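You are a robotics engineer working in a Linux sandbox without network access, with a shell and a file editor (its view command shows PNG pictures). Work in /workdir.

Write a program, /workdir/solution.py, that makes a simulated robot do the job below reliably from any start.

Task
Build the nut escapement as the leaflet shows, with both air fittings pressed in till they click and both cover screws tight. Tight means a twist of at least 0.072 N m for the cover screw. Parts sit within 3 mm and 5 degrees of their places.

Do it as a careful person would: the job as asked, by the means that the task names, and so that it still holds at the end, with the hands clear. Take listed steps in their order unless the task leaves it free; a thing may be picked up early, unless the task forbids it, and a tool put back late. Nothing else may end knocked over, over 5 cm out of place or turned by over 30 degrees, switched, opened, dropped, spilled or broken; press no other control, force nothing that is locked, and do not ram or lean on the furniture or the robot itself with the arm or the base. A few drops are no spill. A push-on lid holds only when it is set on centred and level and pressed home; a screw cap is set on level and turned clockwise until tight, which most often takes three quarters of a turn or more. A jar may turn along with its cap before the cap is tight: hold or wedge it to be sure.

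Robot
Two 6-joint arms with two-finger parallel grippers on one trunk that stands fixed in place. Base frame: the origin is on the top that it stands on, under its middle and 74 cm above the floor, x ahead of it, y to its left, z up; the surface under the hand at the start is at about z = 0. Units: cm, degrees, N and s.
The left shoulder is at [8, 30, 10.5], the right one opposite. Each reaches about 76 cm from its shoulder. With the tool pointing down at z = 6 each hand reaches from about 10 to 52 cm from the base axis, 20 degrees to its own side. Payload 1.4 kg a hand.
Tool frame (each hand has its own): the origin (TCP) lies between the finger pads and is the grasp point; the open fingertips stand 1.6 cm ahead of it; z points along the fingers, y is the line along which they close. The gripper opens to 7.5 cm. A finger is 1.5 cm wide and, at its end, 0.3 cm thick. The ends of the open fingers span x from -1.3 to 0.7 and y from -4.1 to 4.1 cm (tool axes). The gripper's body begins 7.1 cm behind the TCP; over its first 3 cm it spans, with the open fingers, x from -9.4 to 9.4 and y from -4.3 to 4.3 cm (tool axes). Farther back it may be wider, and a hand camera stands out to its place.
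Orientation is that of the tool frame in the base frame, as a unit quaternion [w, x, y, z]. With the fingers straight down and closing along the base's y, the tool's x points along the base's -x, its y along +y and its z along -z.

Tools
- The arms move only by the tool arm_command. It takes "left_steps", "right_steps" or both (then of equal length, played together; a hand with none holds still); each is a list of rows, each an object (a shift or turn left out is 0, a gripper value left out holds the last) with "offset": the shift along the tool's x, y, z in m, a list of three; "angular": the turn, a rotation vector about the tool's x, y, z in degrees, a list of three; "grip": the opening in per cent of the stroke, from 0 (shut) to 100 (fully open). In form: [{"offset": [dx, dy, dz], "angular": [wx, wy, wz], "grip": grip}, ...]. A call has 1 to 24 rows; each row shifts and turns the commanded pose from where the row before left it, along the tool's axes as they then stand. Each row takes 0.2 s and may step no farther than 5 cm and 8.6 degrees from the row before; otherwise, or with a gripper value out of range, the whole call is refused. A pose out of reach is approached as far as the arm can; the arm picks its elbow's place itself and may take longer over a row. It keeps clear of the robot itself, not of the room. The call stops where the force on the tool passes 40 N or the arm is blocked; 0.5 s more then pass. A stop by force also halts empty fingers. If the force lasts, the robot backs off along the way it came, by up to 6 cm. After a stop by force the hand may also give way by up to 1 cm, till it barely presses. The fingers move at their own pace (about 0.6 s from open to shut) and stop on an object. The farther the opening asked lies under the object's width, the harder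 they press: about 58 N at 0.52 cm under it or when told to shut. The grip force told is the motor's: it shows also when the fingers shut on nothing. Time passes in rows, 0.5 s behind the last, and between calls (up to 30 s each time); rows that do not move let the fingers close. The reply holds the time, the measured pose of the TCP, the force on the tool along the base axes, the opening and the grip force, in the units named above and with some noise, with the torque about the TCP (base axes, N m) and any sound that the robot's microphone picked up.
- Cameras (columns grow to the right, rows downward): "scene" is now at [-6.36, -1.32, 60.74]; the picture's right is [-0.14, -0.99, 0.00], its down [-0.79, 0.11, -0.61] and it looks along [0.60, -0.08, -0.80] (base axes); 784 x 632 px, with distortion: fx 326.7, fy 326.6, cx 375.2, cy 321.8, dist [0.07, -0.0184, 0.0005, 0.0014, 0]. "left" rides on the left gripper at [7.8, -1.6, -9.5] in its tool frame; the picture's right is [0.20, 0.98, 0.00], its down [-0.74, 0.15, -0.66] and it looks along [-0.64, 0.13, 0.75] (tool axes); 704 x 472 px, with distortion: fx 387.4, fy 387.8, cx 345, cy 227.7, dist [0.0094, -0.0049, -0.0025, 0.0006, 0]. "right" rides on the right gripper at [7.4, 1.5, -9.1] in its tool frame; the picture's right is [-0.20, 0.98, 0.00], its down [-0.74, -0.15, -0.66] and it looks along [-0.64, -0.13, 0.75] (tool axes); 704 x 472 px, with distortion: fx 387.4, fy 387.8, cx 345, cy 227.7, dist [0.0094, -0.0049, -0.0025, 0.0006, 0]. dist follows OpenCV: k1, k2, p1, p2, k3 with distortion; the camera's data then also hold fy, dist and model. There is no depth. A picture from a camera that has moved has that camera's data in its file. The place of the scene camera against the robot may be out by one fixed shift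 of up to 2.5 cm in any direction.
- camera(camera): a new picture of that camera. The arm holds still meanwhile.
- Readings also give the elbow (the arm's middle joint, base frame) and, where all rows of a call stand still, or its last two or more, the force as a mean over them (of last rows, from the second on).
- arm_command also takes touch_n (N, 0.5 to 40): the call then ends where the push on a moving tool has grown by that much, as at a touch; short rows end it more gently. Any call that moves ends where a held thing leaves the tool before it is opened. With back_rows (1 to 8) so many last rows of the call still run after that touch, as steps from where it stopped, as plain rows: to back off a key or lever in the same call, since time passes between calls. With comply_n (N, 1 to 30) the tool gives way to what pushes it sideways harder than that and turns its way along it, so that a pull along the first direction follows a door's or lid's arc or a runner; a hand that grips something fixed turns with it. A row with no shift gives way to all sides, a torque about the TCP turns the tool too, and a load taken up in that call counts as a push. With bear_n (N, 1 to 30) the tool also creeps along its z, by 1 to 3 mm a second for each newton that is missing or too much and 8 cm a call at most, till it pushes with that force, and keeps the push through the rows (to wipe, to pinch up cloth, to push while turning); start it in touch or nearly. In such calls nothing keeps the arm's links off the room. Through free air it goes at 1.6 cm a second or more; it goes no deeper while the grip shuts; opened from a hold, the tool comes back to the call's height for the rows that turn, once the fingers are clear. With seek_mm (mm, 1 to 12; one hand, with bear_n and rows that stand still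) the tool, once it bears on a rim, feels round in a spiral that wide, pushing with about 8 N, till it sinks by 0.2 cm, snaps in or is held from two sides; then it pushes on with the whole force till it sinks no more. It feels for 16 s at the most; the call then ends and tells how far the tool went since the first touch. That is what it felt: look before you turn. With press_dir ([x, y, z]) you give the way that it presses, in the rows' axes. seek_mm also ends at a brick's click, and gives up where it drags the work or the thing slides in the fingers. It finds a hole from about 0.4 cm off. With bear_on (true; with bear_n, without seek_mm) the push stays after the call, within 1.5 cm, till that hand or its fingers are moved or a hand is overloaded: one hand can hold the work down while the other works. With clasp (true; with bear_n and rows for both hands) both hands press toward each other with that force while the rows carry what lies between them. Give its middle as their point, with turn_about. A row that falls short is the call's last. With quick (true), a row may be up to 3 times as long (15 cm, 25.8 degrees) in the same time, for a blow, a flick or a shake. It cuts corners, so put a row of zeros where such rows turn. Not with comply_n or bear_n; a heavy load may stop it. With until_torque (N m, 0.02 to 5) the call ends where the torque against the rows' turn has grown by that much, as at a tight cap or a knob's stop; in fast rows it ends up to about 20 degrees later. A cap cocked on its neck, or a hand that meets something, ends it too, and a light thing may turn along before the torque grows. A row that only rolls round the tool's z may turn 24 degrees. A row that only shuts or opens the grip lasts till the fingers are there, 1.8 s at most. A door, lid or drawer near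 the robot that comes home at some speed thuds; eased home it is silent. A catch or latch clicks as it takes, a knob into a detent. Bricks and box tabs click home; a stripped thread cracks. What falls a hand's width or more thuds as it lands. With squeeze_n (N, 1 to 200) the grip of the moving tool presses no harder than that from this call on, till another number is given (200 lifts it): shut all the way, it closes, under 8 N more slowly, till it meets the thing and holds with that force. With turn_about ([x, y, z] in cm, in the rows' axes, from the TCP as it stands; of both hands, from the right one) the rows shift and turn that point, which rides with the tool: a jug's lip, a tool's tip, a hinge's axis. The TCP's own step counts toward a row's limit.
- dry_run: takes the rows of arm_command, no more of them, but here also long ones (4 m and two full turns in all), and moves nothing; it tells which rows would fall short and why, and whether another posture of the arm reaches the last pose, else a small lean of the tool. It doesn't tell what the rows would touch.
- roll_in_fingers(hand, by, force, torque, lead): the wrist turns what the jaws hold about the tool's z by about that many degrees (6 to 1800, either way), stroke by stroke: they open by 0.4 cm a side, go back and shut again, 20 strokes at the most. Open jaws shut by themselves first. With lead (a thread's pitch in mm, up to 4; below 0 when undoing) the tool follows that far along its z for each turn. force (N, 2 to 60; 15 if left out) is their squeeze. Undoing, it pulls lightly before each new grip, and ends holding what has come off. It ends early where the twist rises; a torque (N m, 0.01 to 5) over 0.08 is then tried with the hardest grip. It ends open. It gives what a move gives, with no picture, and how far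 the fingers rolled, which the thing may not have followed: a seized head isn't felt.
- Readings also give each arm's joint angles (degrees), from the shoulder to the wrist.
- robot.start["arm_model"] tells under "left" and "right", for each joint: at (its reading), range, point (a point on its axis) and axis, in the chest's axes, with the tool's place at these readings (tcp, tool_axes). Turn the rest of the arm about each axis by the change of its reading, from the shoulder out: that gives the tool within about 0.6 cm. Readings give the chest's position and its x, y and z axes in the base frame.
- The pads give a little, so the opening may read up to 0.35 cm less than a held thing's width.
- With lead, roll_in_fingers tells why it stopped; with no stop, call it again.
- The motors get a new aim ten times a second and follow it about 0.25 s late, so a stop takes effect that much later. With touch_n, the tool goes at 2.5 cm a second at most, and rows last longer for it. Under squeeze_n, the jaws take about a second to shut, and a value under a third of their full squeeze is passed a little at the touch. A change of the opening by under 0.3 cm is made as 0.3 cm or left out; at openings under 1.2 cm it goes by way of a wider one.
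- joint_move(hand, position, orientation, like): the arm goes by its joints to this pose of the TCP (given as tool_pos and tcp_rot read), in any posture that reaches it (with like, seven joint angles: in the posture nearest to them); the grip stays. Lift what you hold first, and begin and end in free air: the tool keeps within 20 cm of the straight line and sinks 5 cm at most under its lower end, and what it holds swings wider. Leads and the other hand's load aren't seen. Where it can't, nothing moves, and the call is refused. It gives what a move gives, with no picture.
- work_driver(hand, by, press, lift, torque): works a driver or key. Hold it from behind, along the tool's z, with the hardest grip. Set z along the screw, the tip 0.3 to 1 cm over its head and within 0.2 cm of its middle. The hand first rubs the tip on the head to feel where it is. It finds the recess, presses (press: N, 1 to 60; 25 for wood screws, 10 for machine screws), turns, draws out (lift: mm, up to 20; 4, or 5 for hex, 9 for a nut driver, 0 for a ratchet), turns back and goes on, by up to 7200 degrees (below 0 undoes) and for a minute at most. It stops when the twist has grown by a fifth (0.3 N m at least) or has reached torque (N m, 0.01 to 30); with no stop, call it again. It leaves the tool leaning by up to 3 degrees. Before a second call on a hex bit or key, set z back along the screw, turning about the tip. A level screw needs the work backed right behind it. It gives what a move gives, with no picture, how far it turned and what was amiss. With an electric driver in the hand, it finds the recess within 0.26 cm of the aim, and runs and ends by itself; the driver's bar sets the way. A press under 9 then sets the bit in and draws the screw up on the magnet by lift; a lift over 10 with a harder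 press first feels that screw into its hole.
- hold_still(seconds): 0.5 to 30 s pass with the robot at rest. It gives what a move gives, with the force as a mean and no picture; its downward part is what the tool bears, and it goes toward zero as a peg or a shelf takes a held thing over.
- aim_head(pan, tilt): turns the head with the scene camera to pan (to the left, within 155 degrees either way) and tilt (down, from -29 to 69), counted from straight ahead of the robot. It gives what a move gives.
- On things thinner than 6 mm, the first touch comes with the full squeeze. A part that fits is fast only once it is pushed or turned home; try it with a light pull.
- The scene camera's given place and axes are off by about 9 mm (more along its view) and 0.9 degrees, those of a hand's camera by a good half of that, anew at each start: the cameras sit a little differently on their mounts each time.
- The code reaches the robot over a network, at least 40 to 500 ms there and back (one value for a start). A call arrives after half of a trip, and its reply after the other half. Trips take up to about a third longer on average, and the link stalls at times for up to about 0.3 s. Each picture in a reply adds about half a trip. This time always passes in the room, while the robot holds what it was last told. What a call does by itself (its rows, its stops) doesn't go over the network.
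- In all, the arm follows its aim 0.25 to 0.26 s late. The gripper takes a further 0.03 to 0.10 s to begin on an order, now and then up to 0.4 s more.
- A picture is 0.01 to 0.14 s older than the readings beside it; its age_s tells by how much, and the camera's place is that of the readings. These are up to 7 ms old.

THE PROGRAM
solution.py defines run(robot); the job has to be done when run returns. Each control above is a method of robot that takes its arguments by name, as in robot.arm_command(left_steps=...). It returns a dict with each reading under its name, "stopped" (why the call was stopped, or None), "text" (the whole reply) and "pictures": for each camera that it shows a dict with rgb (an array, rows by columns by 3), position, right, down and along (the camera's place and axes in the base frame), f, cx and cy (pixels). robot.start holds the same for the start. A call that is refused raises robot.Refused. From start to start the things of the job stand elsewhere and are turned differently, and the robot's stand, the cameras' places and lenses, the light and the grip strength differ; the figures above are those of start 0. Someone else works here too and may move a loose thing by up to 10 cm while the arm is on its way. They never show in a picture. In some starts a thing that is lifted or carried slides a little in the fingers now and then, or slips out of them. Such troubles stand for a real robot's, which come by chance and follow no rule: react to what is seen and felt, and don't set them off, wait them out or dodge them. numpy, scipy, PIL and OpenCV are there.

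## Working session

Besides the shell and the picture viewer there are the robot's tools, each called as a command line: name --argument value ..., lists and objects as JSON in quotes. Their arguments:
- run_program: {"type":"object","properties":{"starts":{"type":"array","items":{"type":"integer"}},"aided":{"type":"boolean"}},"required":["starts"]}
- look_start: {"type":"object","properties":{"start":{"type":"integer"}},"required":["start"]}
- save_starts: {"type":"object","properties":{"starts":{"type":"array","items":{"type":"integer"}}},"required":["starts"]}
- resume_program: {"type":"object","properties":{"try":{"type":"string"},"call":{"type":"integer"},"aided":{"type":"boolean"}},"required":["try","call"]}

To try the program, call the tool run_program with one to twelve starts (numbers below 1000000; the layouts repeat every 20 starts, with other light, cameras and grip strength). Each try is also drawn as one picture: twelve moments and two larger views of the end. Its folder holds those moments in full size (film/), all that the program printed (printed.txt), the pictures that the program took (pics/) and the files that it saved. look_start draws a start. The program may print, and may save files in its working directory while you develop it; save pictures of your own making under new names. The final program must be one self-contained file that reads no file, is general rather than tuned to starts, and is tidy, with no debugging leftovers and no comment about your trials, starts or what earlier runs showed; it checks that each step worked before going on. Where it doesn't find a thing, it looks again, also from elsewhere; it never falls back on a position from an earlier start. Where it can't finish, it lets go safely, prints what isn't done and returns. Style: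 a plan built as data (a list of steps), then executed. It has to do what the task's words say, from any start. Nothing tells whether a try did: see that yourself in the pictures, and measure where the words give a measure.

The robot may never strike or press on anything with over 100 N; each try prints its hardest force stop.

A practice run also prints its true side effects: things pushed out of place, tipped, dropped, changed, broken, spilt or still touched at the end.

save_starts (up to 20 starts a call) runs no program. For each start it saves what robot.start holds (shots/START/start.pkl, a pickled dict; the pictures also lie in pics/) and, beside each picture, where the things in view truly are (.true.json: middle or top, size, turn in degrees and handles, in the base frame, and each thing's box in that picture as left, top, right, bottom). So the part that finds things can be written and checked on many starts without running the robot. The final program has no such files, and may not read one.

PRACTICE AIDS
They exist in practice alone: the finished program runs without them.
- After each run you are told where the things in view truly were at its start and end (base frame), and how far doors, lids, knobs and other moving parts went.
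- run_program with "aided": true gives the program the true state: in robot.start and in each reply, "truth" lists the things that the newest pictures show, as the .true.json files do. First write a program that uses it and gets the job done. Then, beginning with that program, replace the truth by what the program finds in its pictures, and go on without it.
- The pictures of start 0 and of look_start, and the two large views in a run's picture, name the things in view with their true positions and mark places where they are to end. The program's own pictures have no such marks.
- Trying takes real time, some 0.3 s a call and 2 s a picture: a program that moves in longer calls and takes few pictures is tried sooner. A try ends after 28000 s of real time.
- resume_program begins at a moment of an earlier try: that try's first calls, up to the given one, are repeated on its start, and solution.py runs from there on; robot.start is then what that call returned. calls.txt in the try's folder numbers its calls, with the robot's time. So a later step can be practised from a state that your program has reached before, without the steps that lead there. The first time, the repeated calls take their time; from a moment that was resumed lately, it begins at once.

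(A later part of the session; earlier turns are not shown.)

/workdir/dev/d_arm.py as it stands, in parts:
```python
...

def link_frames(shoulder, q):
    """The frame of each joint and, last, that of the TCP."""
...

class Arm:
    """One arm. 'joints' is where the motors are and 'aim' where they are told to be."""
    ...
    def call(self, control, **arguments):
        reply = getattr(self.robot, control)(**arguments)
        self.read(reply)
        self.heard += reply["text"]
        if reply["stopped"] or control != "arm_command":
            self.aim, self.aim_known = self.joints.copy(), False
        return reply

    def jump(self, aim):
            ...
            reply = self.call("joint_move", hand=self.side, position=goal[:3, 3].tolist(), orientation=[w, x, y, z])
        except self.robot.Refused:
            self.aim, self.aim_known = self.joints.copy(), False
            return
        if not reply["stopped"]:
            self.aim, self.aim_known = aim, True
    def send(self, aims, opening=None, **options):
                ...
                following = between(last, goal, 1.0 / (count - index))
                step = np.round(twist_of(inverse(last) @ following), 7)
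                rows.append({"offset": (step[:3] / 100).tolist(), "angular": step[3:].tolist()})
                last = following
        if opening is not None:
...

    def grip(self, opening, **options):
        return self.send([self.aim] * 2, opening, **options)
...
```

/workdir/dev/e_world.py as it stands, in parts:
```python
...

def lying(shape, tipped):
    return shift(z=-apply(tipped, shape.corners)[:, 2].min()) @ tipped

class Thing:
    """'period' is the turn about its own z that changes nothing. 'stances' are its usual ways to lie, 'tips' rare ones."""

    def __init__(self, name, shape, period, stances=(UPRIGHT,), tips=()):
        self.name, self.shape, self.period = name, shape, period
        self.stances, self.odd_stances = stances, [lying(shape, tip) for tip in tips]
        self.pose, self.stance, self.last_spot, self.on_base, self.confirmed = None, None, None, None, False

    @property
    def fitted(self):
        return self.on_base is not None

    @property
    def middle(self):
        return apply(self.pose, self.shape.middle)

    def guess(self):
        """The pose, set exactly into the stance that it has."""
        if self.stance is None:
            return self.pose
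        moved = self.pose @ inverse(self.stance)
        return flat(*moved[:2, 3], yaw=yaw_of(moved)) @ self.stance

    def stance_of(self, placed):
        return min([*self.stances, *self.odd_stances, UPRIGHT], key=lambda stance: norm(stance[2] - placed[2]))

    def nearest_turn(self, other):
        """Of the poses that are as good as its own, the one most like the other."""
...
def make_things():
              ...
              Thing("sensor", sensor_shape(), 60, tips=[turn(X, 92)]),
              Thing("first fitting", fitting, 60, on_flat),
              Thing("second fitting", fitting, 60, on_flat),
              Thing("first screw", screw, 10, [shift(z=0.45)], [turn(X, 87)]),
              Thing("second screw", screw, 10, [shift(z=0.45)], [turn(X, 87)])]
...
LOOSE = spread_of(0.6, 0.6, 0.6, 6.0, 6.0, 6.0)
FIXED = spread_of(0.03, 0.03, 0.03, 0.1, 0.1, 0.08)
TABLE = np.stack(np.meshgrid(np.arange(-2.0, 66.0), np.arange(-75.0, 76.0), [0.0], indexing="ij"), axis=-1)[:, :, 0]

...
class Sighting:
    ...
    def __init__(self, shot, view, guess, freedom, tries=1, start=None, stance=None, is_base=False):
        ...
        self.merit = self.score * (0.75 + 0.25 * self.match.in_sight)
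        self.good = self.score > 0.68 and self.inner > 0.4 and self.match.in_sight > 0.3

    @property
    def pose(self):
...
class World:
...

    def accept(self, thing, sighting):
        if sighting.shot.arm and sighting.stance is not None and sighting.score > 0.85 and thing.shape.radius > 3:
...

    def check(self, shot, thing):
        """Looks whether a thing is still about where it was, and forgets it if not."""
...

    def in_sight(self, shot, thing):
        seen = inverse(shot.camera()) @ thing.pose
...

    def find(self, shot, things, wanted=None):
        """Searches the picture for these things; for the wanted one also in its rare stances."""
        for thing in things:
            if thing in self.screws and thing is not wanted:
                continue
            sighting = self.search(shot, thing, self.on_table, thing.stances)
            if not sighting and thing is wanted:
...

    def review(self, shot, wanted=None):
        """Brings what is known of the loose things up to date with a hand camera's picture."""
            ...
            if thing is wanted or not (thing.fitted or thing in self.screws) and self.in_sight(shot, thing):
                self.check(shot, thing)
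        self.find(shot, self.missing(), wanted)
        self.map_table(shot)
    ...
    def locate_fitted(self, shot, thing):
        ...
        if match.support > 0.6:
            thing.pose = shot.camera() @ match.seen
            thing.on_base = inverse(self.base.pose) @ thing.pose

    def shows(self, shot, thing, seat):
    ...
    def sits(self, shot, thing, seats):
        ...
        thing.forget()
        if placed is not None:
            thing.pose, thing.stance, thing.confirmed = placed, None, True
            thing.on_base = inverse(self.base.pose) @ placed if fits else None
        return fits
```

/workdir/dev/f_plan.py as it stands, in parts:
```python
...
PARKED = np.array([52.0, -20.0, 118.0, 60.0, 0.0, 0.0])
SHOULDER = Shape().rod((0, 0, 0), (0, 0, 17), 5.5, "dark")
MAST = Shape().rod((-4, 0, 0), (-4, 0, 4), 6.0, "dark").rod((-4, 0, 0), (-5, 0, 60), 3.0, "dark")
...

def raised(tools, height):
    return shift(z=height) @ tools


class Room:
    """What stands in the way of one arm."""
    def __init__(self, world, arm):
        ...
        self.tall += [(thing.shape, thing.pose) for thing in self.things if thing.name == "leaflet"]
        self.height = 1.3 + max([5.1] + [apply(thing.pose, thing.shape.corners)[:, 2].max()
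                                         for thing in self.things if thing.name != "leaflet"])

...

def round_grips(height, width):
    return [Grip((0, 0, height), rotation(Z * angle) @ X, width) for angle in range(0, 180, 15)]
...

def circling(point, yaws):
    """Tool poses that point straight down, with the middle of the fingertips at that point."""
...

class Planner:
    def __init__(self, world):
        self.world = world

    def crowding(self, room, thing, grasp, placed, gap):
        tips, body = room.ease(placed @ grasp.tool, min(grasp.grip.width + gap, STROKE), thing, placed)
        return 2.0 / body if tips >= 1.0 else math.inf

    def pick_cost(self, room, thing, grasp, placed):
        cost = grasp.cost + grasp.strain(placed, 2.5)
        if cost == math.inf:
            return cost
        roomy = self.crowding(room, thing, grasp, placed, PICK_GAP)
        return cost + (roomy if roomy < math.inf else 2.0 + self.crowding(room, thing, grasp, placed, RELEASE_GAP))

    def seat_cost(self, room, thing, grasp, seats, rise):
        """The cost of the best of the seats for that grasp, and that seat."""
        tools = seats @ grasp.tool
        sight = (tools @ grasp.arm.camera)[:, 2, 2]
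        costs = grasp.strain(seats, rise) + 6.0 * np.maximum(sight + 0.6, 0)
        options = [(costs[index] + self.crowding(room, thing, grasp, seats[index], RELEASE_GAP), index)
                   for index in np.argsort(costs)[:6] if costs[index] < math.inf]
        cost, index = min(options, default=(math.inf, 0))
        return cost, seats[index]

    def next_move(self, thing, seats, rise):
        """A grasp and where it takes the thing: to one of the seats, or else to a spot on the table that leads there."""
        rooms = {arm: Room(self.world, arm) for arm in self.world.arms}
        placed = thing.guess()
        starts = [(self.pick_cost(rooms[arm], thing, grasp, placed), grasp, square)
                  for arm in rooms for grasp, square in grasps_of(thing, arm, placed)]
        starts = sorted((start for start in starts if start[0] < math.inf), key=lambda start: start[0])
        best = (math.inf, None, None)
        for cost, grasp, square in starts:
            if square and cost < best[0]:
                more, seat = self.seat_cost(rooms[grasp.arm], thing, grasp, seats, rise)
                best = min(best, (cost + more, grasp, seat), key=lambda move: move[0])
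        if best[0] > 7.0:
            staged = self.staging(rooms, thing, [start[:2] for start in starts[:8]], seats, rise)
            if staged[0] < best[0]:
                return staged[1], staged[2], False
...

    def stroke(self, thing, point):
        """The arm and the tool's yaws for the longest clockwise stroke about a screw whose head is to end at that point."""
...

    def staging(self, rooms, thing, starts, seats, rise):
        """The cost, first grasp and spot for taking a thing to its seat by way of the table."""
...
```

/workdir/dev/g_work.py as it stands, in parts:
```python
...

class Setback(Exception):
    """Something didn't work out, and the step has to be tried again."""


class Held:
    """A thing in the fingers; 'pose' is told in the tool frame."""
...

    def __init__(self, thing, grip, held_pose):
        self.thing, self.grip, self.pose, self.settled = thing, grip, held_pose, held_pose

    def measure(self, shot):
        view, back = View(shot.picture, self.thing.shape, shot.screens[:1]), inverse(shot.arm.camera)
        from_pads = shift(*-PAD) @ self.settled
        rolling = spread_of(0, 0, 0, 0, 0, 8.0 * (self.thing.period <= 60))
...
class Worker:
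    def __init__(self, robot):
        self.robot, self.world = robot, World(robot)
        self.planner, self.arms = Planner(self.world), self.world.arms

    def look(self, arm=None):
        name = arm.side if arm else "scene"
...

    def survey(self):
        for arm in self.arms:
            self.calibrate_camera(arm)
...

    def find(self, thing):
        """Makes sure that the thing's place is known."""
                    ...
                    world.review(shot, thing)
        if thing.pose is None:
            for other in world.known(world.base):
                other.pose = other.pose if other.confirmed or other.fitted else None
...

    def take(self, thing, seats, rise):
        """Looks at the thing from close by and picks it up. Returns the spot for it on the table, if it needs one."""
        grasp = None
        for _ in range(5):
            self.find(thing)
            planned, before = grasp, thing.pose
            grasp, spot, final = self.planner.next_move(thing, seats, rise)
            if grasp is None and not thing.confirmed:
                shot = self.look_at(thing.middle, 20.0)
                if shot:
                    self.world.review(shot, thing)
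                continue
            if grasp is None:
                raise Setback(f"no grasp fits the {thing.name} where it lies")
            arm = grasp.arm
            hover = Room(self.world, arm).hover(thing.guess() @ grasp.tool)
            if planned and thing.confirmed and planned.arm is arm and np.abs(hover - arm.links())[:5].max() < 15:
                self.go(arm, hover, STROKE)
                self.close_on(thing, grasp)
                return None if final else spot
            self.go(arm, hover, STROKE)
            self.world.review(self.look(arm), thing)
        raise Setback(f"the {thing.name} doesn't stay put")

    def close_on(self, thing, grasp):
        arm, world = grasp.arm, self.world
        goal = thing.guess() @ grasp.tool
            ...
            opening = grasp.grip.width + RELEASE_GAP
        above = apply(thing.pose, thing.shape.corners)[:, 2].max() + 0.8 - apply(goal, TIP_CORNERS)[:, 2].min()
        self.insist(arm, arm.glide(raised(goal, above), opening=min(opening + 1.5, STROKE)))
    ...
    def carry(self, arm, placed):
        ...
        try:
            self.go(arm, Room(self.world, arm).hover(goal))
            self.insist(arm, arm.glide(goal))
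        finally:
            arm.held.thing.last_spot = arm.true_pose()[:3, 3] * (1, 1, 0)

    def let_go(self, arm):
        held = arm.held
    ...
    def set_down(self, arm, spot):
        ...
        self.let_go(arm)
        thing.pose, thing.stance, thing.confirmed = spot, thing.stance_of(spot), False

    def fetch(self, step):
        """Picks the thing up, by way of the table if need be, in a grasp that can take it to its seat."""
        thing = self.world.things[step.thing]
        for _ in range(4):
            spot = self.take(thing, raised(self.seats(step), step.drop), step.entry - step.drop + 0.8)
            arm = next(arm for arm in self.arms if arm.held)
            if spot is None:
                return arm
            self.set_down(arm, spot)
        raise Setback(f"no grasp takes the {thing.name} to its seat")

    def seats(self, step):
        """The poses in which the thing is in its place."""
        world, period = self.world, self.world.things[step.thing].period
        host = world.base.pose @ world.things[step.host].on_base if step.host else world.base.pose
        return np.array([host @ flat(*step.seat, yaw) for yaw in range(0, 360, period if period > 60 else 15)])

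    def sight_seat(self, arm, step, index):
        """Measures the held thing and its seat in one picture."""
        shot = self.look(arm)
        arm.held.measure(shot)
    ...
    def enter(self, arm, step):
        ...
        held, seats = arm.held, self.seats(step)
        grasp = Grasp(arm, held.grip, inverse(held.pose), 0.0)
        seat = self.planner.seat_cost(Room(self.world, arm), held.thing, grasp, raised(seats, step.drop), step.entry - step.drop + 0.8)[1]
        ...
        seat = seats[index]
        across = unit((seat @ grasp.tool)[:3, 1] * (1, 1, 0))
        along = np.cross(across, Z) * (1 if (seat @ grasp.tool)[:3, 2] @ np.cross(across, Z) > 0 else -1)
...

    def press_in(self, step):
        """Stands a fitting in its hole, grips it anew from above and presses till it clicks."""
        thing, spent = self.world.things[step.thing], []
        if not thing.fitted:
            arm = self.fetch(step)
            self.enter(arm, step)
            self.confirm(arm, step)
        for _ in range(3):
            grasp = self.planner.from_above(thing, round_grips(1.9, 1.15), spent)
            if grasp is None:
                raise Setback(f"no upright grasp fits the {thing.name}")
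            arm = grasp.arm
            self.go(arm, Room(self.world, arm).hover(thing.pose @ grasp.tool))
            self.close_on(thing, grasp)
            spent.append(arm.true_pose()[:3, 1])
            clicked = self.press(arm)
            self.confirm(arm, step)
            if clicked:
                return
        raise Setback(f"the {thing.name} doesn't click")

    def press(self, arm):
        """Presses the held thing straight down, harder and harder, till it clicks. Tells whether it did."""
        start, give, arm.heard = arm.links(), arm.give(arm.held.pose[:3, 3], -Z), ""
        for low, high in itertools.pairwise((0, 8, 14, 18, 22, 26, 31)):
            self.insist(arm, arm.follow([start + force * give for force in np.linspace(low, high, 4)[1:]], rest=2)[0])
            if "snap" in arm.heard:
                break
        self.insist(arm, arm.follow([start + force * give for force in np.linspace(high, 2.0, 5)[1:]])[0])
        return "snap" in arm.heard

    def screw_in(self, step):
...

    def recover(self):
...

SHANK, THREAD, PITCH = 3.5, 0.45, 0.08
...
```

```bash
cd /workdir/dev; cat > e1.py <<'E'
from ed import *
f='e_world.py'
cut(f,'class Thing:','    @property\n    def fitted','''class Thing:
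    """'period' is the turn about its own z that changes nothing. 'stances' are its usual ways to lie, 'tips' rare ones."""

    def __init__(self, name, shape, period, stances=(UPRIGHT,), tips=(), stands=True):
        self.name, self.shape, self.period = name, shape, period
        self.stances, self.odd_stances = stances, [lying(shape, tip) for tip in tips]
        self.stable = [UPRIGHT] * stands + [stance for stance in (*stances, *self.odd_stances) if tilt_of(stance) > 80]
        self.pose, self.stance, self.last_spot, self.on_base, self.confirmed = None, None, None, None, False

''')
sub(f,'''    def guess(self):
        """The pose, set exactly into the stance that it has."""
        if self.stance is None:
            return self.pose
''','''    @property
    def top(self):
        return apply(self.pose, self.shape.corners)[:, 2].max()

    def guess(self):
        """The pose, set exactly into the stance that it has; a round thing that lies anyhow is rolled like its stance."""
        if self.stance is None and self.period <= 60 and tilt_of(self.pose) > 45:
            return max((self.pose @ turn(Z, angle) for angle in range(0, 360, self.period)), key=lambda rolled: rolled[2, 1])
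        if self.stance is None:
            return self.pose
''')
cut(f,'    def stance_of','    def nearest_turn','')
sub(f,'Thing("first fitting", fitting, 60, on_flat)','Thing("first fitting", fitting, 60, on_flat, stands=False)')
sub(f,'Thing("second fitting", fitting, 60, on_flat)','Thing("second fitting", fitting, 60, on_flat, stands=False)')
sub(f,'[turn(X, 87)])','[turn(X, 87)], stands=False)',0)
sub(f,'''def lying(shape''','''def raised(poses, height):
    return shift(z=height) @ poses


def lying(shape''')
sub('f_plan.py','''def raised(tools, height):
    return shift(z=height) @ tools


''','')
sub(f,'FIXED = spread_of','ANYHOW = spread_of(0.8, 0.8, 0.8, 13.0, 13.0, 8.0)\nFIXED = spread_of')
sub(f,'TABLE = np.stack','LEVELS = (0.5, 1.2, 1.8, 2.6, 3.5, 4.4)\nTABLE = np.stack')
sub(f,'''        self.good = self.score > 0.68 and self.inner > 0.4 and self.match.in_sight > 0.3
''','''        self.good = self.score > 0.68 and self.inner > 0.4 and self.match.in_sight > 0.3
        self.clear = self.good and self.score > 0.76 and self.match.support > (0.83 if view.shape.radius > 3 else 0.7)
''')
sub(f,'''    def accept(self, thing, sighting):''','''    def clashes(self, thing, placed):
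        """Whether a thing placed so would hang in the air or lie partly inside the table or another thing."""
        points = apply(placed, thing.shape.skin[0])
        gaps = np.min([points[:, 2]] + [other.shape.gap(apply(inverse(other.pose), points)) for other in self.known(thing)], axis=0)
        return gaps.min() > 1.0 or (gaps < -0.25).mean() > 0.1

    def search_on_top(self, shot, thing, allowed):
        """The best sighting of a thing that has fallen onto others and lies anyhow, if it is a good one."""
        unlike = [other for other in self.known() if other.shape is not thing.shape]
        search, rough = Search(shot.picture, shot.camera(), self.taken(shot, thing, *unlike), shot.blind), []
        for level, stance in itertools.product(LEVELS, thing.stable):
            props = [(other.middle, other.shape.radius + thing.shape.radius / 2) for other in self.known(thing) if other.top > level - 0.3]

            def propped(spot, margin):
                return allowed(spot, margin) and any(norm((spot - middle)[:2]) < reach + margin for middle, reach in props)

            for guess in search.candidates(thing.shape, raised(stance, level), thing.period if stance is UPRIGHT else 360, propped, 2):
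                rough.append(Sighting(shot, self.view(shot, thing, guess), guess, LOOSE, start=guess))
        for _ in range(2):
            rough = sorted(rough, key=lambda each: self.clashes(thing, each.pose) - each.merit)[:3]
            rough += [Sighting(shot, each.view, each.pose, ANYHOW, 10) for each in rough if not each.clear]
        return max((each for each in rough if each.good and not self.clashes(thing, each.pose)), key=lambda each: each.merit, default=None)

    def seek(self, shot, thing, allowed, wanted, best=None):
        """Searches for a thing as it usually lies and, if it is wanted, in rarer and rarer ways till it shows clearly."""
        searches = [(0.02, self.search, thing.stances), (0.06, self.search, thing.odd_stances), (0.04, self.search_on_top)]
        for lead, search, *stances in searches[:1 + wanted * (1 + bool(shot.arm))]:
            other = None if best and best.clear else search(shot, thing, allowed, *stances)
            if other and not (best and best.good and best.merit + lead > other.merit):
                best = other
        if best and best.good:
            self.accept(thing, best)
        else:
            thing.forget()

    def accept(self, thing, sighting):''')
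cut(f,'    def check(self, shot, thing):','    def in_sight','''    def check(self, shot, thing, wanted=True):
        """Looks whether a thing is still about where it was, and forgets it if not."""
        if thing.fitted:
            return self.locate_base(shot) and self.locate_fitted(shot, thing)
        middle = thing.middle
        sighting = self.sight(shot, thing, thing.guess(), thing.stance) if thing.confirmed or thing in self.screws else None
        self.seek(shot, thing, lambda spot, margin: norm((spot - middle)[:2]) < 3 + margin, wanted, sighting)

''')
cut(f,'    def find(self, shot, things','    def review','''    def find(self, shot, things, wanted=None):
        for thing in things:
            if thing is wanted or thing not in self.screws:
                self.seek(shot, thing, self.on_table, thing is wanted)

''')
sub(f,'                self.check(shot, thing)\n','                self.check(shot, thing, thing is wanted)\n')

f='f_plan.py'
sub(f,'SHOULDER = Shape().rod((0, 0, 0), (0, 0, 17), 5.5, "dark")','SHOULDER = Shape().rod((0, 0, 0), (0, 0, 17), 5.5, "dark").box(span(4.8), span(11.3), (0, 0.8), "dark")')
sub(f,'''[apply(thing.pose, thing.shape.corners)[:, 2].max()
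                                         for thing in self.things if thing.name != "leaflet"])''','''[thing.top for thing in self.things if thing.name != "leaflet"])''')
cut(f,'def round_grips','def circling','''def round_grips(height, width, cost=0.0):
    return [Grip((0, 0, height), rotation(Z * angle) @ X, width, cost) for angle in range(0, 180, 15)]


def strip_grips(height, width):
    return [Grip((x, 0, height), Y, width, 0.25 * x * x) for x in (0, 2, -2, 4, -4)]


ONTO_EDGE = shift(z=2.4) @ turn(X, 2) @ shift(z=-2.4) @ turn(Z, 30)
GRIPS = {"plate": strip_grips(0.4, 4.8),
         "rail": strip_grips(0.5, 1.5),
         "cover": strip_grips(0.4, 4.8) + [Grip((2.6, 0, 1.3), axis, 1.88, 4.0, floor=0.77) for axis in (X, Y)],
         "guide": [Grip((0, y, 0.9), X, 2.0, abs(y)) for y in (0, 2, -2)] + [Grip((0, 0, 0.9), Y, 6.0, 1.0)],
         "shuttle": [Grip((0, 0.36, 2.5), X, 2.4), Grip((0, 0.36, 2.75), X, 2.4, 1.0), Grip((0, -2.75, 2.5), X, 2.4, 3.0),
                     Grip((0, 2.3, 0.5), X, 2.4, 3.0), Grip((0, -1.1, 1.9), Y, 4.4, 1.5)],
         "cylinder": [Grip((0, y, 1.7), X, 3.0, 1.5 * abs(y + 0.2)) for y in (-0.2, 1.2, -1.4)]
         + [Grip((x, 0, 1.6), Y, 4.4, 3.0) for x in span(1.4)],
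         "sensor": round_grips(4.0, 1.36) + round_grips(2.8, 1.2, 2.5),
         "screw": round_grips(3.65, 0.88),
         "fitting": [Grip((0, 0, height), X, 1.28, 3 * abs(height - 1.6), ONTO_EDGE) for height in (1.6, 1.3, 1.9)]
         + [Grip((aside, 0, 1.35), Z, 2.7, 1.0 + abs(aside)) for aside in (0, 0.35, -0.35)]}
TIPS, LEANS = (0, 10, -10, 20, -20, 30, -30, 40, -40, 50, -50), (0, 12, -12, 24, -24)


class Grasp:
    """One arm's hold on a thing: 'tool' is the pose of the tool in the thing's frame. It is 'square' if the pads lie flat."""

    def __init__(self, arm, grip, tool, cost=0.0, square=True):
        self.arm, self.grip, self.tool, self.cost, self.square = arm, grip, tool, cost, square


def grasps_of(thing, arms, placed, grips=None):
    """The grasps on a thing that lies so: its grips, each with the tool tipped and leaning by various angles."""
    up = placed[2, :3] if tilt_of(placed) > 45 else Z
    floor = (thing.shape.corners @ up).min()
    for grip, way, tip, lean in itertools.product(grips or GRIPS[thing.name.split()[-1]], (1, -1), TIPS, LEANS):
        if abs(grip.axis @ up) > 0.52 or lean and (abs(grip.axis @ up) > 0.2 or grip.width * abs(lean) > 60):
            continue
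        down = unit(grip.axis * (grip.axis @ up) - up)
        axes = np.array([np.cross(way * grip.axis, down), way * grip.axis, down]).T @ rotation(X * lean) @ rotation(Y * tip)
        tool = pose(grip.point - axes @ PAD, axes)
        for normal, level in ((up, floor), (Z, grip.floor)):
            lowest = (apply(tool, TIP_CORNERS) @ normal).min() - (grip.width + PICK_GAP) / 2 * abs(axes[:, 1] @ normal)
            tool[:3, 3] += normal * max(level + TIP_ROOM - lowest, 0.0) * (normal is up or tilt_of(placed) < 45)
        slid = max(apply(inverse(tool), grip.point)[2] - FINGERTIP + 0.1, 0.0)
        if slid < 0.25:
            for arm in arms:
                yield Grasp(arm, grip, tool, grip.cost + (tip / 28) ** 2 + abs(lean) / 3 + 10 * slid, lean == 0)


''')
cut(f,'class Planner:','    def stroke','''class Planner:
    """Chooses grasps and spots. 'failed' lists the arms and link angles at which something went wrong."""

    def __init__(self, world):
        self.world, self.failed = world, []

    def rooms(self):
        return {arm: Room(self.world, arm) for arm in self.world.arms}

    def strain(self, arm, tools, rise=2.5):
        """What the joint limits and earlier failures cost at these tool poses and when lifting from them."""
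        links = arm.links_for(tools)
        margin = np.minimum(joint_margin(links), joint_margin(arm.links_for(raised(tools, rise))) + 2.0)
        costs = 8.0 / np.maximum(margin, 1.0) + np.maximum(links[..., 2] - 128, 0) / 8
        costs = costs + sum(4.0 * (np.abs(links - other).max(axis=-1) < 14) for each, other in self.failed if each is arm)
        return np.where((margin > 3.5) & (tools[..., 2, 2] < -0.5), costs, math.inf)

    def within_reach(self, thing, placed, grips=None):
        """The grasps on a thing placed so and their costs, the cheapest first."""
        options = []
        for arm in self.world.arms:
            grasps = list(grasps_of(thing, [arm], placed, grips))
            costs = self.strain(arm, placed @ np.array([grasp.tool for grasp in grasps]).reshape(-1, 4, 4))
            options += [(grasp.cost + cost, grasp) for cost, grasp in zip(costs, grasps) if cost < math.inf]
        return sorted(options, key=lambda option: option[0])

    def crowding(self, room, thing, grasp, placed, gap):
        tips, body = room.ease(placed @ grasp.tool, min(grasp.grip.width + gap, STROKE), thing, placed)
        return 2.0 / body if tips >= 1.0 else math.inf

    def pick_crowding(self, room, thing, grasp, placed):
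        roomy = self.crowding(room, thing, grasp, placed, PICK_GAP)
        return roomy if roomy < math.inf else 2.0 + self.crowding(room, thing, grasp, placed, RELEASE_GAP)

    def seat_cost(self, room, thing, grasp, seats, rise):
        """The cost of the best of the seats for that grasp, and that seat."""
        tools = seats @ grasp.tool
        sight = (tools @ grasp.arm.camera)[:, 2, 2]
        costs = self.strain(grasp.arm, tools, rise) + 6.0 * np.maximum(sight + 0.6, 0)
        options = [(costs[index] + self.crowding(room, thing, grasp, seats[index], RELEASE_GAP), index)
                   for index in np.argsort(costs)[:6] if costs[index] < math.inf]
        cost, index = min(options, default=(math.inf, 0))
        return cost, seats[index]

    def next_move(self, thing, seats, rise):
        """A grasp and where it takes the thing: to one of the seats, or else to a spot on the table that leads there."""
        rooms, placed = self.rooms(), thing.guess()
        starts, best = [], (math.inf, None, None)
        for cost, grasp in self.within_reach(thing, placed):
            if cost > best[0] or len(starts) > 150:
                break
            cost += self.pick_crowding(rooms[grasp.arm], thing, grasp, placed)
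            starts += [(cost, grasp)] * bool(cost < math.inf)
            if grasp.square and cost < best[0]:
                more, seat = self.seat_cost(rooms[grasp.arm], thing, grasp, seats, rise)
                best = min(best, (cost + more, grasp, seat), key=lambda move: move[0])
        if best[0] > 7.0:
            staged = self.staging(thing, placed, sorted(starts, key=lambda start: start[0]), seats, rise)
            if staged[0] < best[0]:
                return staged[1], staged[2], False
        return best[1], best[2], True

    def from_above(self, thing, grips, spent):
        """The grasp on a standing thing that can press hardest on it; it closes another way than the spent ones."""
        rooms, placed, options = self.rooms(), thing.pose, []
        for cost, grasp in self.within_reach(thing, placed, grips):
            if grasp.cost < 0.6:
                arm, links = grasp.arm, grasp.arm.links_for(placed @ grasp.tool)
                levers = joint_effects(arm.shoulder, links, apply(tool_pose(arm.shoulder, links), PAD))[2]
                cost += 3 * norm(levers / STIFFNESS) + sum(4 * (axis @ placed[:3, :3] @ grasp.grip.axis) ** 2 for axis in spent)
                options.append((cost, len(options), grasp))
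        return next((grasp for _, _, grasp in sorted(options)
                     if self.crowding(rooms[grasp.arm], thing, grasp, placed, PICK_GAP) < math.inf), None)

''')
cut(f,'    def staging(',None,'''    def staging(self, thing, placed, starts, seats, rise):
        """The cost, first grasp and spot for taking a thing to its seat by way of the table, as it lies or stood up."""
        rooms, best = self.rooms(), (math.inf, None, None)
        space = cv2.distanceTransform(np.pad(self.world.bare, 1).astype(np.uint8), cv2.DIST_L2, 5)[1:-1:2, 1:-1:2]
        spots, space = TABLE[::2, ::2][space > thing.shape.radius + 2], space[space > thing.shape.radius + 2]
        alike = int(np.argmax([stance[2, :3] @ placed[2, :3] for stance in thing.stable]))
        for stance in (thing.stable[index] for index in {0, alike}):
            stance = shift(*(-apply(stance, thing.shape.middle) * (1, 1, 0))) @ stance
            usable = [(cost, grasp) for cost, grasp in starts if (stance @ grasp.tool)[2, 2] < -0.6
                      and apply(stance @ grasp.tool, TIP_CORNERS)[:, 2].min() > 0.08][:10]
            ends = [(grasp.cost + self.seat_cost(rooms[grasp.arm], thing, grasp, seats, rise)[0], grasp)
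                    for grasp in grasps_of(thing, self.world.arms, stance) if usable and grasp.square and grasp.cost < 5]
            ends = sorted((end for end in ends if end[0] < math.inf), key=lambda end: end[0])[:8]
            if not ends or not len(spots):
                continue
            poses = np.repeat([[turn(Z, yaw) @ stance for yaw in range(0, 360, 20)]], len(spots), axis=0)
            poses[:, :, :3, 3] += spots[:, None]
            costs = (5.0 / (space - thing.shape.radius) + np.linalg.norm(spots - placed[:3, 3], axis=1) / 40)[:, None]
            first, second = (np.array([cost + self.strain(grasp.arm, poses @ grasp.tool) for cost, grasp in options])
                             for options in (usable, ends))
            costs = costs + first.min(axis=0) + second.min(axis=0)
            for index in zip(*np.unravel_index(np.argsort(costs, axis=None)[:300], costs.shape)):
                cost = costs[index]
                if cost + 1.0 < best[0]:
                    grasps = [options[table[:, index[0], index[1]].argmin()][1] for options, table in ((usable, first), (ends, second))]
                    cost += sum(self.crowding(rooms[grasp.arm], thing, grasp, poses[index], PICK_GAP) for grasp in grasps)
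                    best = min(best, (cost, grasps[0], poses[index]), key=lambda move: move[0])
        return best
''')
sub('t17.py',"'cover':((-2.75,-3.25,3.6),1.8),'first screw':((-2.75,-4.9,1.8),3.2),'second screw':((-2.75,-1.6,1.8),3.2)","'cover':((-2.75,-3.25,3.6),1.65),'first screw':((-2.75,-4.9,1.85),3.35),'second screw':((-2.75,-1.6,1.85),3.35)")
E
python3 e1.py; cat > t41.py <<'E'
from st import *
ims=[]
for n in (18,19,20,21):
    k,sh=state('021_start41',n);w=k.world;th=w.things['plate'];th.forget();t0=time.time()
    w.find(sh,[th],th)
    if th.pose is None: print(n,'none');continue
    T=inverse(sh.camera())@th.pose;v=w.view(sh,th,th.pose)
    print(n,th.middle,yaw_of(th.pose),tilt_of(th.pose),fit([v],T,T,FIXED*.01,1).support,'%.1fs'%(time.time()-t0))
    ims.append(overlay([(v,T)],1))
    t0=time.time();g=k.planner.next_move(th,k.seats(PLAN[0]),3.3);print(g[0] and (g[0].arm.side,g[0].grip.point,g[0].cost),g[2],'%.1fs'%(time.time()-t0))
mont(ims,2,'/workdir/tmp/a.png',1)
E
python3 t41.py
```

```text
18 [28.4  -0.42  4.37] 77.1667925562599 17.574459534694775 0.9424809996311121 1.1s
('left', array([2. , 0. , 0.4]), 1.1275510204081634) True 0.1s
19 [28.57 -0.17  4.45] -102.58419654392546 17.041883530426343 0.9386036998209369 1.9s
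('left', array([-2. ,  0. ,  0.4]), 1.1275510204081634) True 0.1s
20 [28.43 -0.23  4.38] 77.11444726534354 17.333046541608564 0.9508941605357076 5.7s
('left', array([2. , 0. , 0.4]), 1.1275510204081634) True 0.1s
21 [28.5  -0.32  4.43] 77.3193134270675 17.380707963876066 0.9443090846115361 4.2s
('left', array([2. , 0. , 0.4]), 1.1275510204081634) True 0.1s
```

```bash
cd /workdir/dev; cat > e2.py <<'E'
from ed import *
f='g_work.py'
sub(f,'''class Setback(Exception):
    """Something didn't work out, and the step has to be tried again."""


''','')
sub('d_arm.py','''def link_frames''','''class Setback(Exception):
    """Something didn't work out, and the step has to be tried again."""


def link_frames''')
sub('d_arm.py','''        reply = getattr(self.robot, control)(**arguments)
        self.read(reply)
''','''        try:
            reply = getattr(self.robot, control)(**arguments)
        except self.robot.Refused as refusal:
            self.aim, self.aim_known = self.joints.copy(), False
            raise Setback(f"the {self.side} arm refused a move") from refusal
        self.read(reply)
''')
sub('d_arm.py','''        except self.robot.Refused:
            self.aim, self.aim_known = self.joints.copy(), False
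            return
''','''        except Setback:
            return
''')
sub('d_arm.py','''                step = np.round(twist_of(inverse(last) @ following), 7)
                rows.append({"offset": (step[:3] / 100).tolist(), "angular": step[3:].tolist()})
''','''                rows.append(row_between(last, following))
''')
sub('d_arm.py','''class Arm:''','''def row_between(start, goal):
    step = np.round(twist_of(inverse(start) @ goal), 7)
    return {"offset": (step[:3] / 100).tolist(), "angular": step[3:].tolist()}


class Arm:''')
sub('d_arm.py','''    def grip(self, opening''','''    def meets_robot(self, tool):
        """Whether the way to that pose is barred by the robot itself."""
        row = row_between(tool_pose(self.shoulder, self.aim), tool_pose(self.shoulder, self.links_for(tool)))
        return "would meet" in self.robot.dry_run(**{self.side + "_steps": [row]})["text"]

    def grip(self, opening''')
sub(f,'''    def __init__(self, thing, grip, held_pose):
        self.thing, self.grip, self.pose, self.settled = thing, grip, held_pose, held_pose
''','''    def __init__(self, thing, grip, held_pose):
        self.thing, self.grip, self.pose, self.settled, self.origin = thing, grip, held_pose, held_pose, thing.pose

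    def grasp(self, arm):
        return Grasp(arm, self.grip, inverse(self.pose))
''')
sub(f,'''        self.planner, self.arms = Planner(self.world), self.world.arms

''','''        self.planner, self.arms, self.trying = Planner(self.world), self.world.arms, []

    def begin(self):
        self.planner.failed, self.trying = [], []
        for arm in self.arms:
            arm.heard = ""

    def heard(self, sound):
        return any(sound in arm.heard for arm in self.arms)

    def holder(self):
        return next((arm for arm in self.arms if arm.held), None)

''')
sub(f,'''    def survey(self):
''','''    def survey(self, step):
''')
cut(f,'    def find(self, thing):','        if thing.pose is None:\n            for other','''    def look_for(self, thing, spot, roll):
        shot = self.look_at(spot, 23.0, roll=roll, slant=20.0 * bool(roll))
        if shot:
            self.world.review(shot, thing)

    def find(self, thing):
        """Makes sure that the thing's place is known."""
        world = self.world
        for roll in VIEW_ROLLS:
            if thing.pose is None and thing.last_spot is not None:
                self.look_for(thing, thing.last_spot, roll)
''')
cut(f,'    def take(self','    def close_on','''    def take(self, thing, seats, rise):
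        """Looks at the thing from close by and picks it up. Returns the spot for it on the table, if it needs one."""
        grasp, rolls = None, list(VIEW_ROLLS)
        for _ in range(9):
            self.find(thing)
            planned = grasp
            grasp, spot, final = self.planner.next_move(thing, seats, rise)
            if grasp is None and not rolls:
                raise Setback(f"no grasp fits the {thing.name} where it lies")
            if grasp is None:
                self.look_for(thing, thing.middle, rolls.pop(0))
                continue
            arm, goal = grasp.arm, thing.guess() @ grasp.tool
            hover, self.trying = Room(self.world, arm).hover(goal), [(arm, arm.links_for(goal))]
            in_view = planned and thing.confirmed and planned.arm is arm and np.abs(hover - arm.links())[:5].max() < 15
            self.go(arm, hover, STROKE)
            if not in_view:
                self.world.review(self.look(arm), thing)
            elif arm.meets_robot(goal):
                self.planner.failed += 3 * self.trying
            else:
                self.close_on(thing, grasp)
                return None if final else spot
        raise Setback(f"the {thing.name} doesn't stay put")

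''')
sub(f,'above = apply(thing.pose, thing.shape.corners)[:, 2].max() + 0.8','above = thing.top + 0.8')
sub(f,'''        try:
            self.go(arm, Room(self.world, arm).hover(goal))
            self.insist(arm, arm.glide(goal))
        finally:
            arm.held.thing.last_spot = arm.true_pose()[:3, 3] * (1, 1, 0)
''','''        self.go(arm, Room(self.world, arm).hover(goal))
        self.insist(arm, arm.glide(goal))
''')
sub(f,'thing.pose, thing.stance, thing.confirmed = spot, thing.stance_of(spot), False','thing.pose, thing.stance, thing.confirmed = spot, None, False')
cut(f,'    def fetch(self','    def seats(','''    def fetch(self, step):
        """Picks the thing up, by way of the table if need be, in a grasp that can take it to its seat."""
        thing, arm = self.world.things[step.thing], self.holder()
        if arm:
            spot = self.planner.better_hold(arm, *self.goal(step))
            if spot is None:
                return arm
            self.set_down(arm, spot)
        for _ in range(4):
            spot = self.take(thing, *self.goal(step))
            if spot is None:
                return self.holder()
            self.set_down(self.holder(), spot)
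        raise Setback(f"no grasp takes the {thing.name} to its seat")

    def goal(self, step):
        """The poses in which the thing is let go, and how far above them it has to be held first."""
        return raised(self.seats(step), step.drop), step.entry - step.drop + 0.8

''')
cut(f,"        grasp = Grasp(arm, held.grip, inverse(held.pose), 0.0)","        across = unit","""        grasp = held.grasp(arm)
        index = self.planner.seat_cost(Room(self.world, arm), held.thing, grasp, *self.goal(step))[1]
        seat = seats[index]
        self.trying = [(arm, arm.links_for(raised(seat, step.drop) @ grasp.tool))]
""")
cut(f,'    def press_in(','    def press(self','''    def press_in(self, step):
        """Stands a fitting in its hole, grips it anew from above and presses till it clicks."""
        thing, spent = self.world.things[step.thing], []
        if not thing.fitted and not self.heard("snap"):
            arm = self.fetch(step)
            self.enter(arm, step)
            self.confirm(arm, step)
        while not self.heard("snap"):
            grasp = len(spent) < 3 and self.planner.from_above(thing, round_grips(1.9, 1.15), spent)
            if not grasp:
                raise Setback(f"the {thing.name} doesn't click")
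            arm, goal = grasp.arm, thing.pose @ grasp.tool
            self.trying = [(arm, arm.links_for(goal))]
            self.go(arm, Room(self.world, arm).hover(goal))
            self.close_on(thing, grasp)
            spent.append(arm.true_pose()[:3, 1])
            self.press(arm)
            self.confirm(arm, step)
        if not thing.fitted:
            self.world.fix(thing, self.seats(step)[0])

''')
sub(f,'''till it clicks. Tells whether it did."""
        start, give, arm.heard = arm.links(), arm.give(arm.held.pose[:3, 3], -Z), ""''','''till it clicks."""
        start, give = arm.links(), arm.give(arm.held.pose[:3, 3], -Z)''')
sub(f,'''            if "snap" in arm.heard:
                break''','''            if self.heard("snap"):
                break''')
sub(f,'''        return "snap" in arm.heard
''','')
cut(f,'    def recover(self):','SHANK, THREAD','''    def withdraw(self):
        """Takes note of what the fingers have lost, and gets the hands clear of the work."""
        for arm in self.arms:
            if arm.held and arm.opening < arm.held.grip.width - 0.55:
                arm.held.thing.last_spot = arm.true_pose()[:3, 3] * (1, 1, 0)
                arm.held = None
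                arm.change_load()
            if not arm.held:
                arm.grip(min(arm.opening + 0.8, STROKE))
            self.rise(arm)

    def recover(self, step):
        """Makes ready for another attempt, which is to go about it another way if there is one."""
        self.planner.failed += self.trying
        self.trying, arm = [], self.holder()
        if arm and self.heard("snap"):
            self.let_go(arm)
        self.withdraw()
        if step.seat and not self.holder() and not self.world.things[step.thing].fitted:
            self.seated(step)

    def finish(self):
        """Puts back what is still held and parks the arms."""
        try:
            if self.holder():
                self.withdraw()
            if self.holder():
                self.set_down(self.holder(), self.holder().held.origin)
            self.park()
        except Setback as setback:
            print(f"The hands aren't clear: {setback}.")


VIEW_ROLLS = (0, 70, -70)
''')
f='f_plan.py'
sub(f,'''for that grasp, and that seat."""''','''for that grasp, and its index."""''')
sub(f,'''        options = [(costs[index] + self.crowding(room, thing, grasp, seats[index], RELEASE_GAP), index)
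                   for index in np.argsort(costs)[:6] if costs[index] < math.inf]
        cost, index = min(options, default=(math.inf, 0))
        return cost, seats[index]
''','''        options = [(costs[index] + self.crowding(room, thing, grasp, seats[index], RELEASE_GAP), index)
                   for index in np.argsort(costs)[:8] if costs[index] < math.inf]
        return min(options, key=lambda option: option[0], default=(math.inf, 0))
''')
sub(f,'''                more, seat = self.seat_cost(rooms[grasp.arm], thing, grasp, seats, rise)
                best = min(best, (cost + more, grasp, seat), key=lambda move: move[0])''','''                more, index = self.seat_cost(rooms[grasp.arm], thing, grasp, seats, rise)
                best = min(best, (cost + more, grasp, seats[index]), key=lambda move: move[0])''')
sub(f,'''    def from_above(''','''    def better_hold(self, arm, seats, rise):
        """A spot on the table for the held thing, if its hold no longer suits its seats and a new one would."""
        thing, grasp = arm.held.thing, arm.held.grasp(arm)
        if self.seat_cost(Room(self.world, arm), thing, grasp, seats, rise)[0] < 8.0:
            return None
        return self.staging(thing, arm.true_pose() @ arm.held.pose, [(0.0, grasp)], seats, rise)[2]

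    def from_above(''')
f='e_world.py'
sub(f,'''        if placed is not None:
            thing.pose, thing.stance, thing.confirmed = placed, None, True
            thing.on_base = inverse(self.base.pose) @ placed if fits else None
        return fits''','''        thing.pose, thing.stance, thing.confirmed = placed, None, placed is not None
        if fits:
            self.fix(thing, placed)
        return fits''')
sub(f,'''            thing.pose = shot.camera() @ match.seen
            thing.on_base = inverse(self.base.pose) @ thing.pose
''','''            self.fix(thing, shot.camera() @ match.seen)

    def fix(self, thing, placed):
        thing.pose, thing.on_base = placed, inverse(self.base.pose) @ placed
''')
f='h_run.py'
sub(f,'def __init__(self, skill, thing, seat, entry, slack,','def __init__(self, skill, thing, seat=None, entry=0.0, slack=0.0,')
sub(f,'PLAN = [Step(Worker.put_on, "plate"','PLAN = [Step(Worker.survey, "base"),\n        Step(Worker.put_on, "plate"')
cut(f,'ATTEMPTS = 2',None,'''ATTEMPTS = 5


def carry_out(worker, step):
    worker.begin()
    for attempt in range(ATTEMPTS):
        try:
            if attempt:
                worker.recover(step)
            step.skill(worker, step)
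            return True
        except Setback as setback:
            print(f"Setback: {setback}.")
    return False


def run(robot):
    worker = Worker(robot)
    left = list(itertools.dropwhile(lambda step: carry_out(worker, step), PLAN))
    worker.finish()
    print("Not done: " + ", ".join(step.thing for step in left) + "." if left else "The escapement is built.")
''')
E
python3 e2.py; sh b.sh; (python3 t17.py 0 10 > /workdir/tmp/t17a.txt 2>&1 &  python3 t17.py 10 20 > /workdir/tmp/t17b.txt 2>&1; wait); cat /workdir/tmp/t17a.txt /workdir/tmp/t17b.txt
```

```text
0 -8 pla:R10 rai:L10 rai:L10 gui:R10 shu:R0 fit:R10>L40 fit:R40 cov:L10 scr:R10 scr:R10 sen:R10 7s
1 -8 pla:R10 rai:L10 rai:L10 gui:R0 shu:R10 cyl:R0 fit:R40 cov:L10 scr:R10 scr:R10 sen:R10 6s
2 -3 pla:L0 rai:L10 rai:L10 gui:L20 shu:R10 cyl:R10 fit:L40>L40 fit:L10>L40 cov:L10 scr:R10 scr:R10 sen:R0 9s
3 2 pla:L10 rai:L0 rai:L0 gui:R10 shu:R0 cyl:R0 fit:R10>R40 fit:R30 cov:L10 scr:R10 scr:R10 sen:R10 8s
4 12 pla:L10 rai:L0 rai:L0 gui:L10 shu:L10 cyl:R20 fit:R10>L40 fit:R0>R30 cov:L0 scr:R20 sen:L10 8s
5 -8 pla:R10 rai:L10 rai:L10 gui:R0 shu:R0 cyl:R10 fit:R0>R40 fit:R20>R40 cov:L10 scr:R10 scr:R10 sen:R10 9s
6 -3 pla:L0 rai:L10 rai:L10 gui:L20 shu:R10 cyl:R0 fit:R20>L40 fit:R0>L40 cov:L0 scr:R10 scr:R10 sen:R30 9s
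7 -3 pla:L0 rai:L0 rai:L10 gui:L20 shu:R0 cyl:R10 fit:R20>R40 fit:R10>R40 cov:L10 scr:R10 scr:R10 sen:R10 8s
8 2 pla:R20 rai:L0 rai:L10 gui:R0 shu:R0 cyl:L10 fit:L10>L40 fit:R0>L40 cov:L10 scr:R10 scr:R10 sen:R20 7s
9 7 pla:L10 rai:L0 rai:L0 gui:R10 shu:L10 cyl:R10 fit:R0>L40 fit:R0>L40 cov:L10 scr:R10 scr:R20 sen:R20 7s
10 2 pla:R30 rai:L10 rai:L0 gui:R0 shu:R10 cyl:R0 fit:L0>L40 fit:L40 cov:L10 scr:R10 scr:R10 sen:R10 8s
11 12 rai:L10 rai:L0 gui:L0 shu:R10 cyl:R10 fit:L10>L40 fit:L40 cov:L0 scr:R10 scr:R20 sen:L10 7s
12 -8 pla:R10 rai:R10 rai:R10 gui:R0 shu:R10 cyl:R0 fit:FAIL[ 54. -10.   1.] fit:R0>R40 cov:L10 scr:R10 scr:R10 sen:R10 8s
13 22 pla:L0 rai:L0 gui:L0 shu:L10 cyl:L10 fit:L30 fit:L0>L40 cov:L10 scr:L20 scr:L20 sen:L10 8s
14 22 pla:L10 rai:L0 rai:L0 gui:R20 shu:L0 cyl:L0 fit:R20>L40 fit:L0>L40 cov:L10 scr:L10 scr:L20 sen:L10 10s
15 2 pla:L10 rai:L0 rai:L0 gui:R0 shu:L10 cyl:R20 fit:R10>L40 fit:R0>R30 cov:L0 scr:R10 scr:R10 sen:R20 8s
16 -3 pla:L30>L0 rai:L0 rai:L0 gui:L20 shu:R10 cyl:R10 fit:R10>L40 fit:R10>L40 cov:L10 scr:R10 scr:R10 sen:R10 10s
17 2 pla:L0 rai:L0 rai:L0 gui:R10 shu:R10 cyl:R10 fit:R0>R40 fit:R10>L40 cov:L10 scr:R10 scr:R10 sen:R10 8s
18 22 pla:L10 rai:L0 rai:L0 gui:R20 shu:L0 cyl:L10 fit:L30 fit:R30 cov:L0 scr:L10 scr:L10 sen:L10 3s
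19 -3 pla:R30 rai:L10 rai:L0 gui:R0 shu:R20 cyl:R0 fit:FAIL[ 15. -30.   1.] fit:L40 cov:L0 scr:R10 scr:R10 sen:R10 7s
```

```bash
cd /workdir/dev; cat > t42.py <<'E'
from t17 import *
for s in (12,19):
    w=build(s);bare(w);pl=Planner(w)
    for n in('first fitting','second fitting'):
        th=w.things[n];print(s,n,th.middle,'axis',th.pose[:3,2]);P=th.guess()
        print('  near',[(t.name,(t.middle-th.middle).round(1).tolist()) for t in w.known(th) if norm(t.middle-th.middle)<10])
        R=pl.rooms();o=pl.within_reach(th,P);print('  reach',len(o))
        for c,g in o[:8]: print('   ',g.arm.side,'%.1f'%c,g.grip.point,g.grip.axis,g.square,g.arm.links_for(P@g.tool).round(),np.round(R[g.arm].ease(P@g.tool,g.grip.width+.6,th,P),2))
        if not o:
            L=[(joint_margin(g.arm.links_for(P@g.tool)),g.arm.side,g.arm.links_for(P@g.tool).round().tolist(),g.cost) for g in grasps_of(th,w.arms,P)]
            for l in sorted(L)[::-1][:6]: print('   ',l)
E
python3 t42.py
```

```text
12 first fitting [ 53.5  -10.4    0.57] axis [0.86 0.51 0.03]
  near []
  reach 169
    right 0.8 [0.  0.  1.6] [1. 0. 0.] True [22. 50. 58. 53. -3. -8.] [-3.52 -1.46]
    right 1.3 [0.  0.  1.6] [1. 0. 0.] True [22. 39. 79. 32. -5. -8.] [-2.79  1.69]
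    right 1.7 [0.  0.  1.3] [1. 0. 0.] True [22. 49. 59. 52. -3. -8.] [-1.08 -1.08]
    right 1.7 [0.  0.  1.9] [1. 0. 0.] True [22. 51. 56. 53. -3. -8.] [-5.2  -1.83]
    right 2.2 [0.  0.  1.6] [1. 0. 0.] True [21. 32. 95. 14. -6. -8.] [-1.96 -0.2 ]
    right 2.2 [0.  0.  1.3] [1. 0. 0.] True [22. 39. 80. 32. -5. -8.] [-0.03  2.06]
    right 2.2 [0.  0.  1.9] [1. 0. 0.] True [22. 40. 78. 33. -5. -8.] [-5.56  1.32]
    right 2.5 [0.   0.   1.35] [0. 0. 1.] True [ 31.  60.  42.  76.  10. -90.] [-5.85  0.08]
12 second fitting [ 35.   -40.2    0.57] axis [-0.05  1.    0.03]
  near [('stand', [3.0, 8.7, 0.6]), ('shuttle', [-4.8, -7.7, 0.8])]
  reach 280
    right 0.3 [0.  0.  1.6] [1. 0. 0.] True [-26.  17. 111.  52.  -0.  61.] [1.48 6.02]
    right 0.4 [0.  0.  1.6] [1. 0. 0.] True [-21.  12. 115.  48.   9.  65.] [1.31 6.83]
    right 0.4 [0.  0.  1.6] [1. 0. 0.] True [-31.  22. 106.  58.  -8.  56.] [1.47 4.08]
    right 0.6 [0.  0.  1.6] [1. 0. 0.] True [ -5.   9. 123.  47.  10. -98.] [-1.84  4.62]
    right 0.7 [0.  0.  1.6] [1. 0. 0.] True [ -11.   10.  120.   51.   -0. -104.] [-1.84  6.69]
    right 0.8 [0.  0.  1.6] [1. 0. 0.] True [-16.   9. 119.  45.  19.  70.] [0.23 5.19]
    right 0.9 [0.  0.  1.6] [1. 0. 0.] True [  1.  11. 125.  44.  20. -93.] [-1.85  1.93]
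    right 0.9 [0.  0.  1.6] [1. 0. 0.] True [-34.  28. 101.  64. -16.  51.] [1.46 2.77]
19 first fitting [ 15.3  -29.8    0.57] axis [-0.95  0.31  0.03]
  near [('shuttle', [1.8, 8.8, 0.8])]
  reach 170
    right 2.7 [0.  0.  1.6] [1. 0. 0.] True [-10.   9. 136.  65.  -4.   7.] [-1.18 -1.18]
    right 3.0 [0.  0.  1.6] [1. 0. 0.] True [ -9.  -3. 141.  62.  -3.   9.] [-4.05 -4.05]
    right 3.0 [0.  0.  1.6] [1. 0. 0.] True [-10.  20. 131.  70.  -5.   6.] [0.65 0.65]
    right 3.5 [0.  0.  1.3] [1. 0. 0.] True [-10.   9. 135.  66.  -4.   7.] [-0.81 -0.81]
    left 3.6 [0.   0.   1.35] [0. 0. 1.] True [-77.  58.  48.  39.  21.  24.] [-1.04 -1.04]
    right 3.7 [0.  0.  1.9] [1. 0. 0.] True [-10.   8. 136.  65.  -4.   7.] [-1.43 -1.43]
    right 3.7 [0.  0.  1.3] [1. 0. 0.] True [ -9.  -2. 140.  62.  -3.   9.] [-3.66 -3.66]
    right 3.8 [0.  0.  1.3] [1. 0. 0.] True [-11.  20. 130.  70.  -5.   6.] [0.65 0.65]
19 second fitting [15.6  -6.4   0.57] axis [-0.28  0.96  0.03]
  near []
  reach 444
    right 0.3 [0.  0.  1.6] [1. 0. 0.] True [ 74.  10. 119.  51.   0. -32.] [1.48 6.6 ]
    left 0.4 [0.  0.  1.6] [1. 0. 0.] True [-75.  26.  96.  47.  -0.  -1.] [1.47 6.32]
    left 0.4 [0.  0.  1.6] [1. 0. 0.] True [-75.  36.  82.  62.   0.  -1.] [1.48 6.51]
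    right 0.5 [0.  0.  1.6] [1. 0. 0.] True [ 76.  18. 111.  59.   5. -29.] [1.47 6.41]
    right 0.5 [0.  0.  1.6] [1. 0. 0.] True [ 70.   2. 127.  43.  -6. -36.] [1.47 6.32]
    left 0.7 [0.  0.  1.6] [1. 0. 0.] True [-75.  17. 109.  33.  -0.  -1.] [1.46 6.01]
    right 1.0 [0.  0.  1.6] [1. 0. 0.] True [ 79.  27. 103.  68.   9. -26.] [1.46 5.42]
    right 1.2 [0.  0.  1.9] [1. 0. 0.] True [ 74.  11. 119.  51.   0. -32.] [1.48 6.6 ]
```

```bash
cd /workdir/dev; python3 -c "
import cv2
from truth import things
for s in (12,19): print([(t['name'],t['centre'],t['yaw']) for t in things(s) if t['name'] in('leaflet','escapement base','air fitting')])
a=[cv2.imread(f'/workdir/shots/{s}/pics/000_scene.png') for s in (12,19)]
cv2.imwrite('/workdir/tmp/a.png',cv2.hconcat(a))"
```

```text
[('air fitting', [53.5, -10.4, 0.6], 31.0), ('air fitting', [35.0, -40.2, 0.6], 93.0), ('escapement base', [32.8, -7.8, 2.2], -90.0)]
[('air fitting', [15.3, -29.8, 0.6], 162.0), ('air fitting', [15.6, -6.4, 0.6], 106.0)]
```

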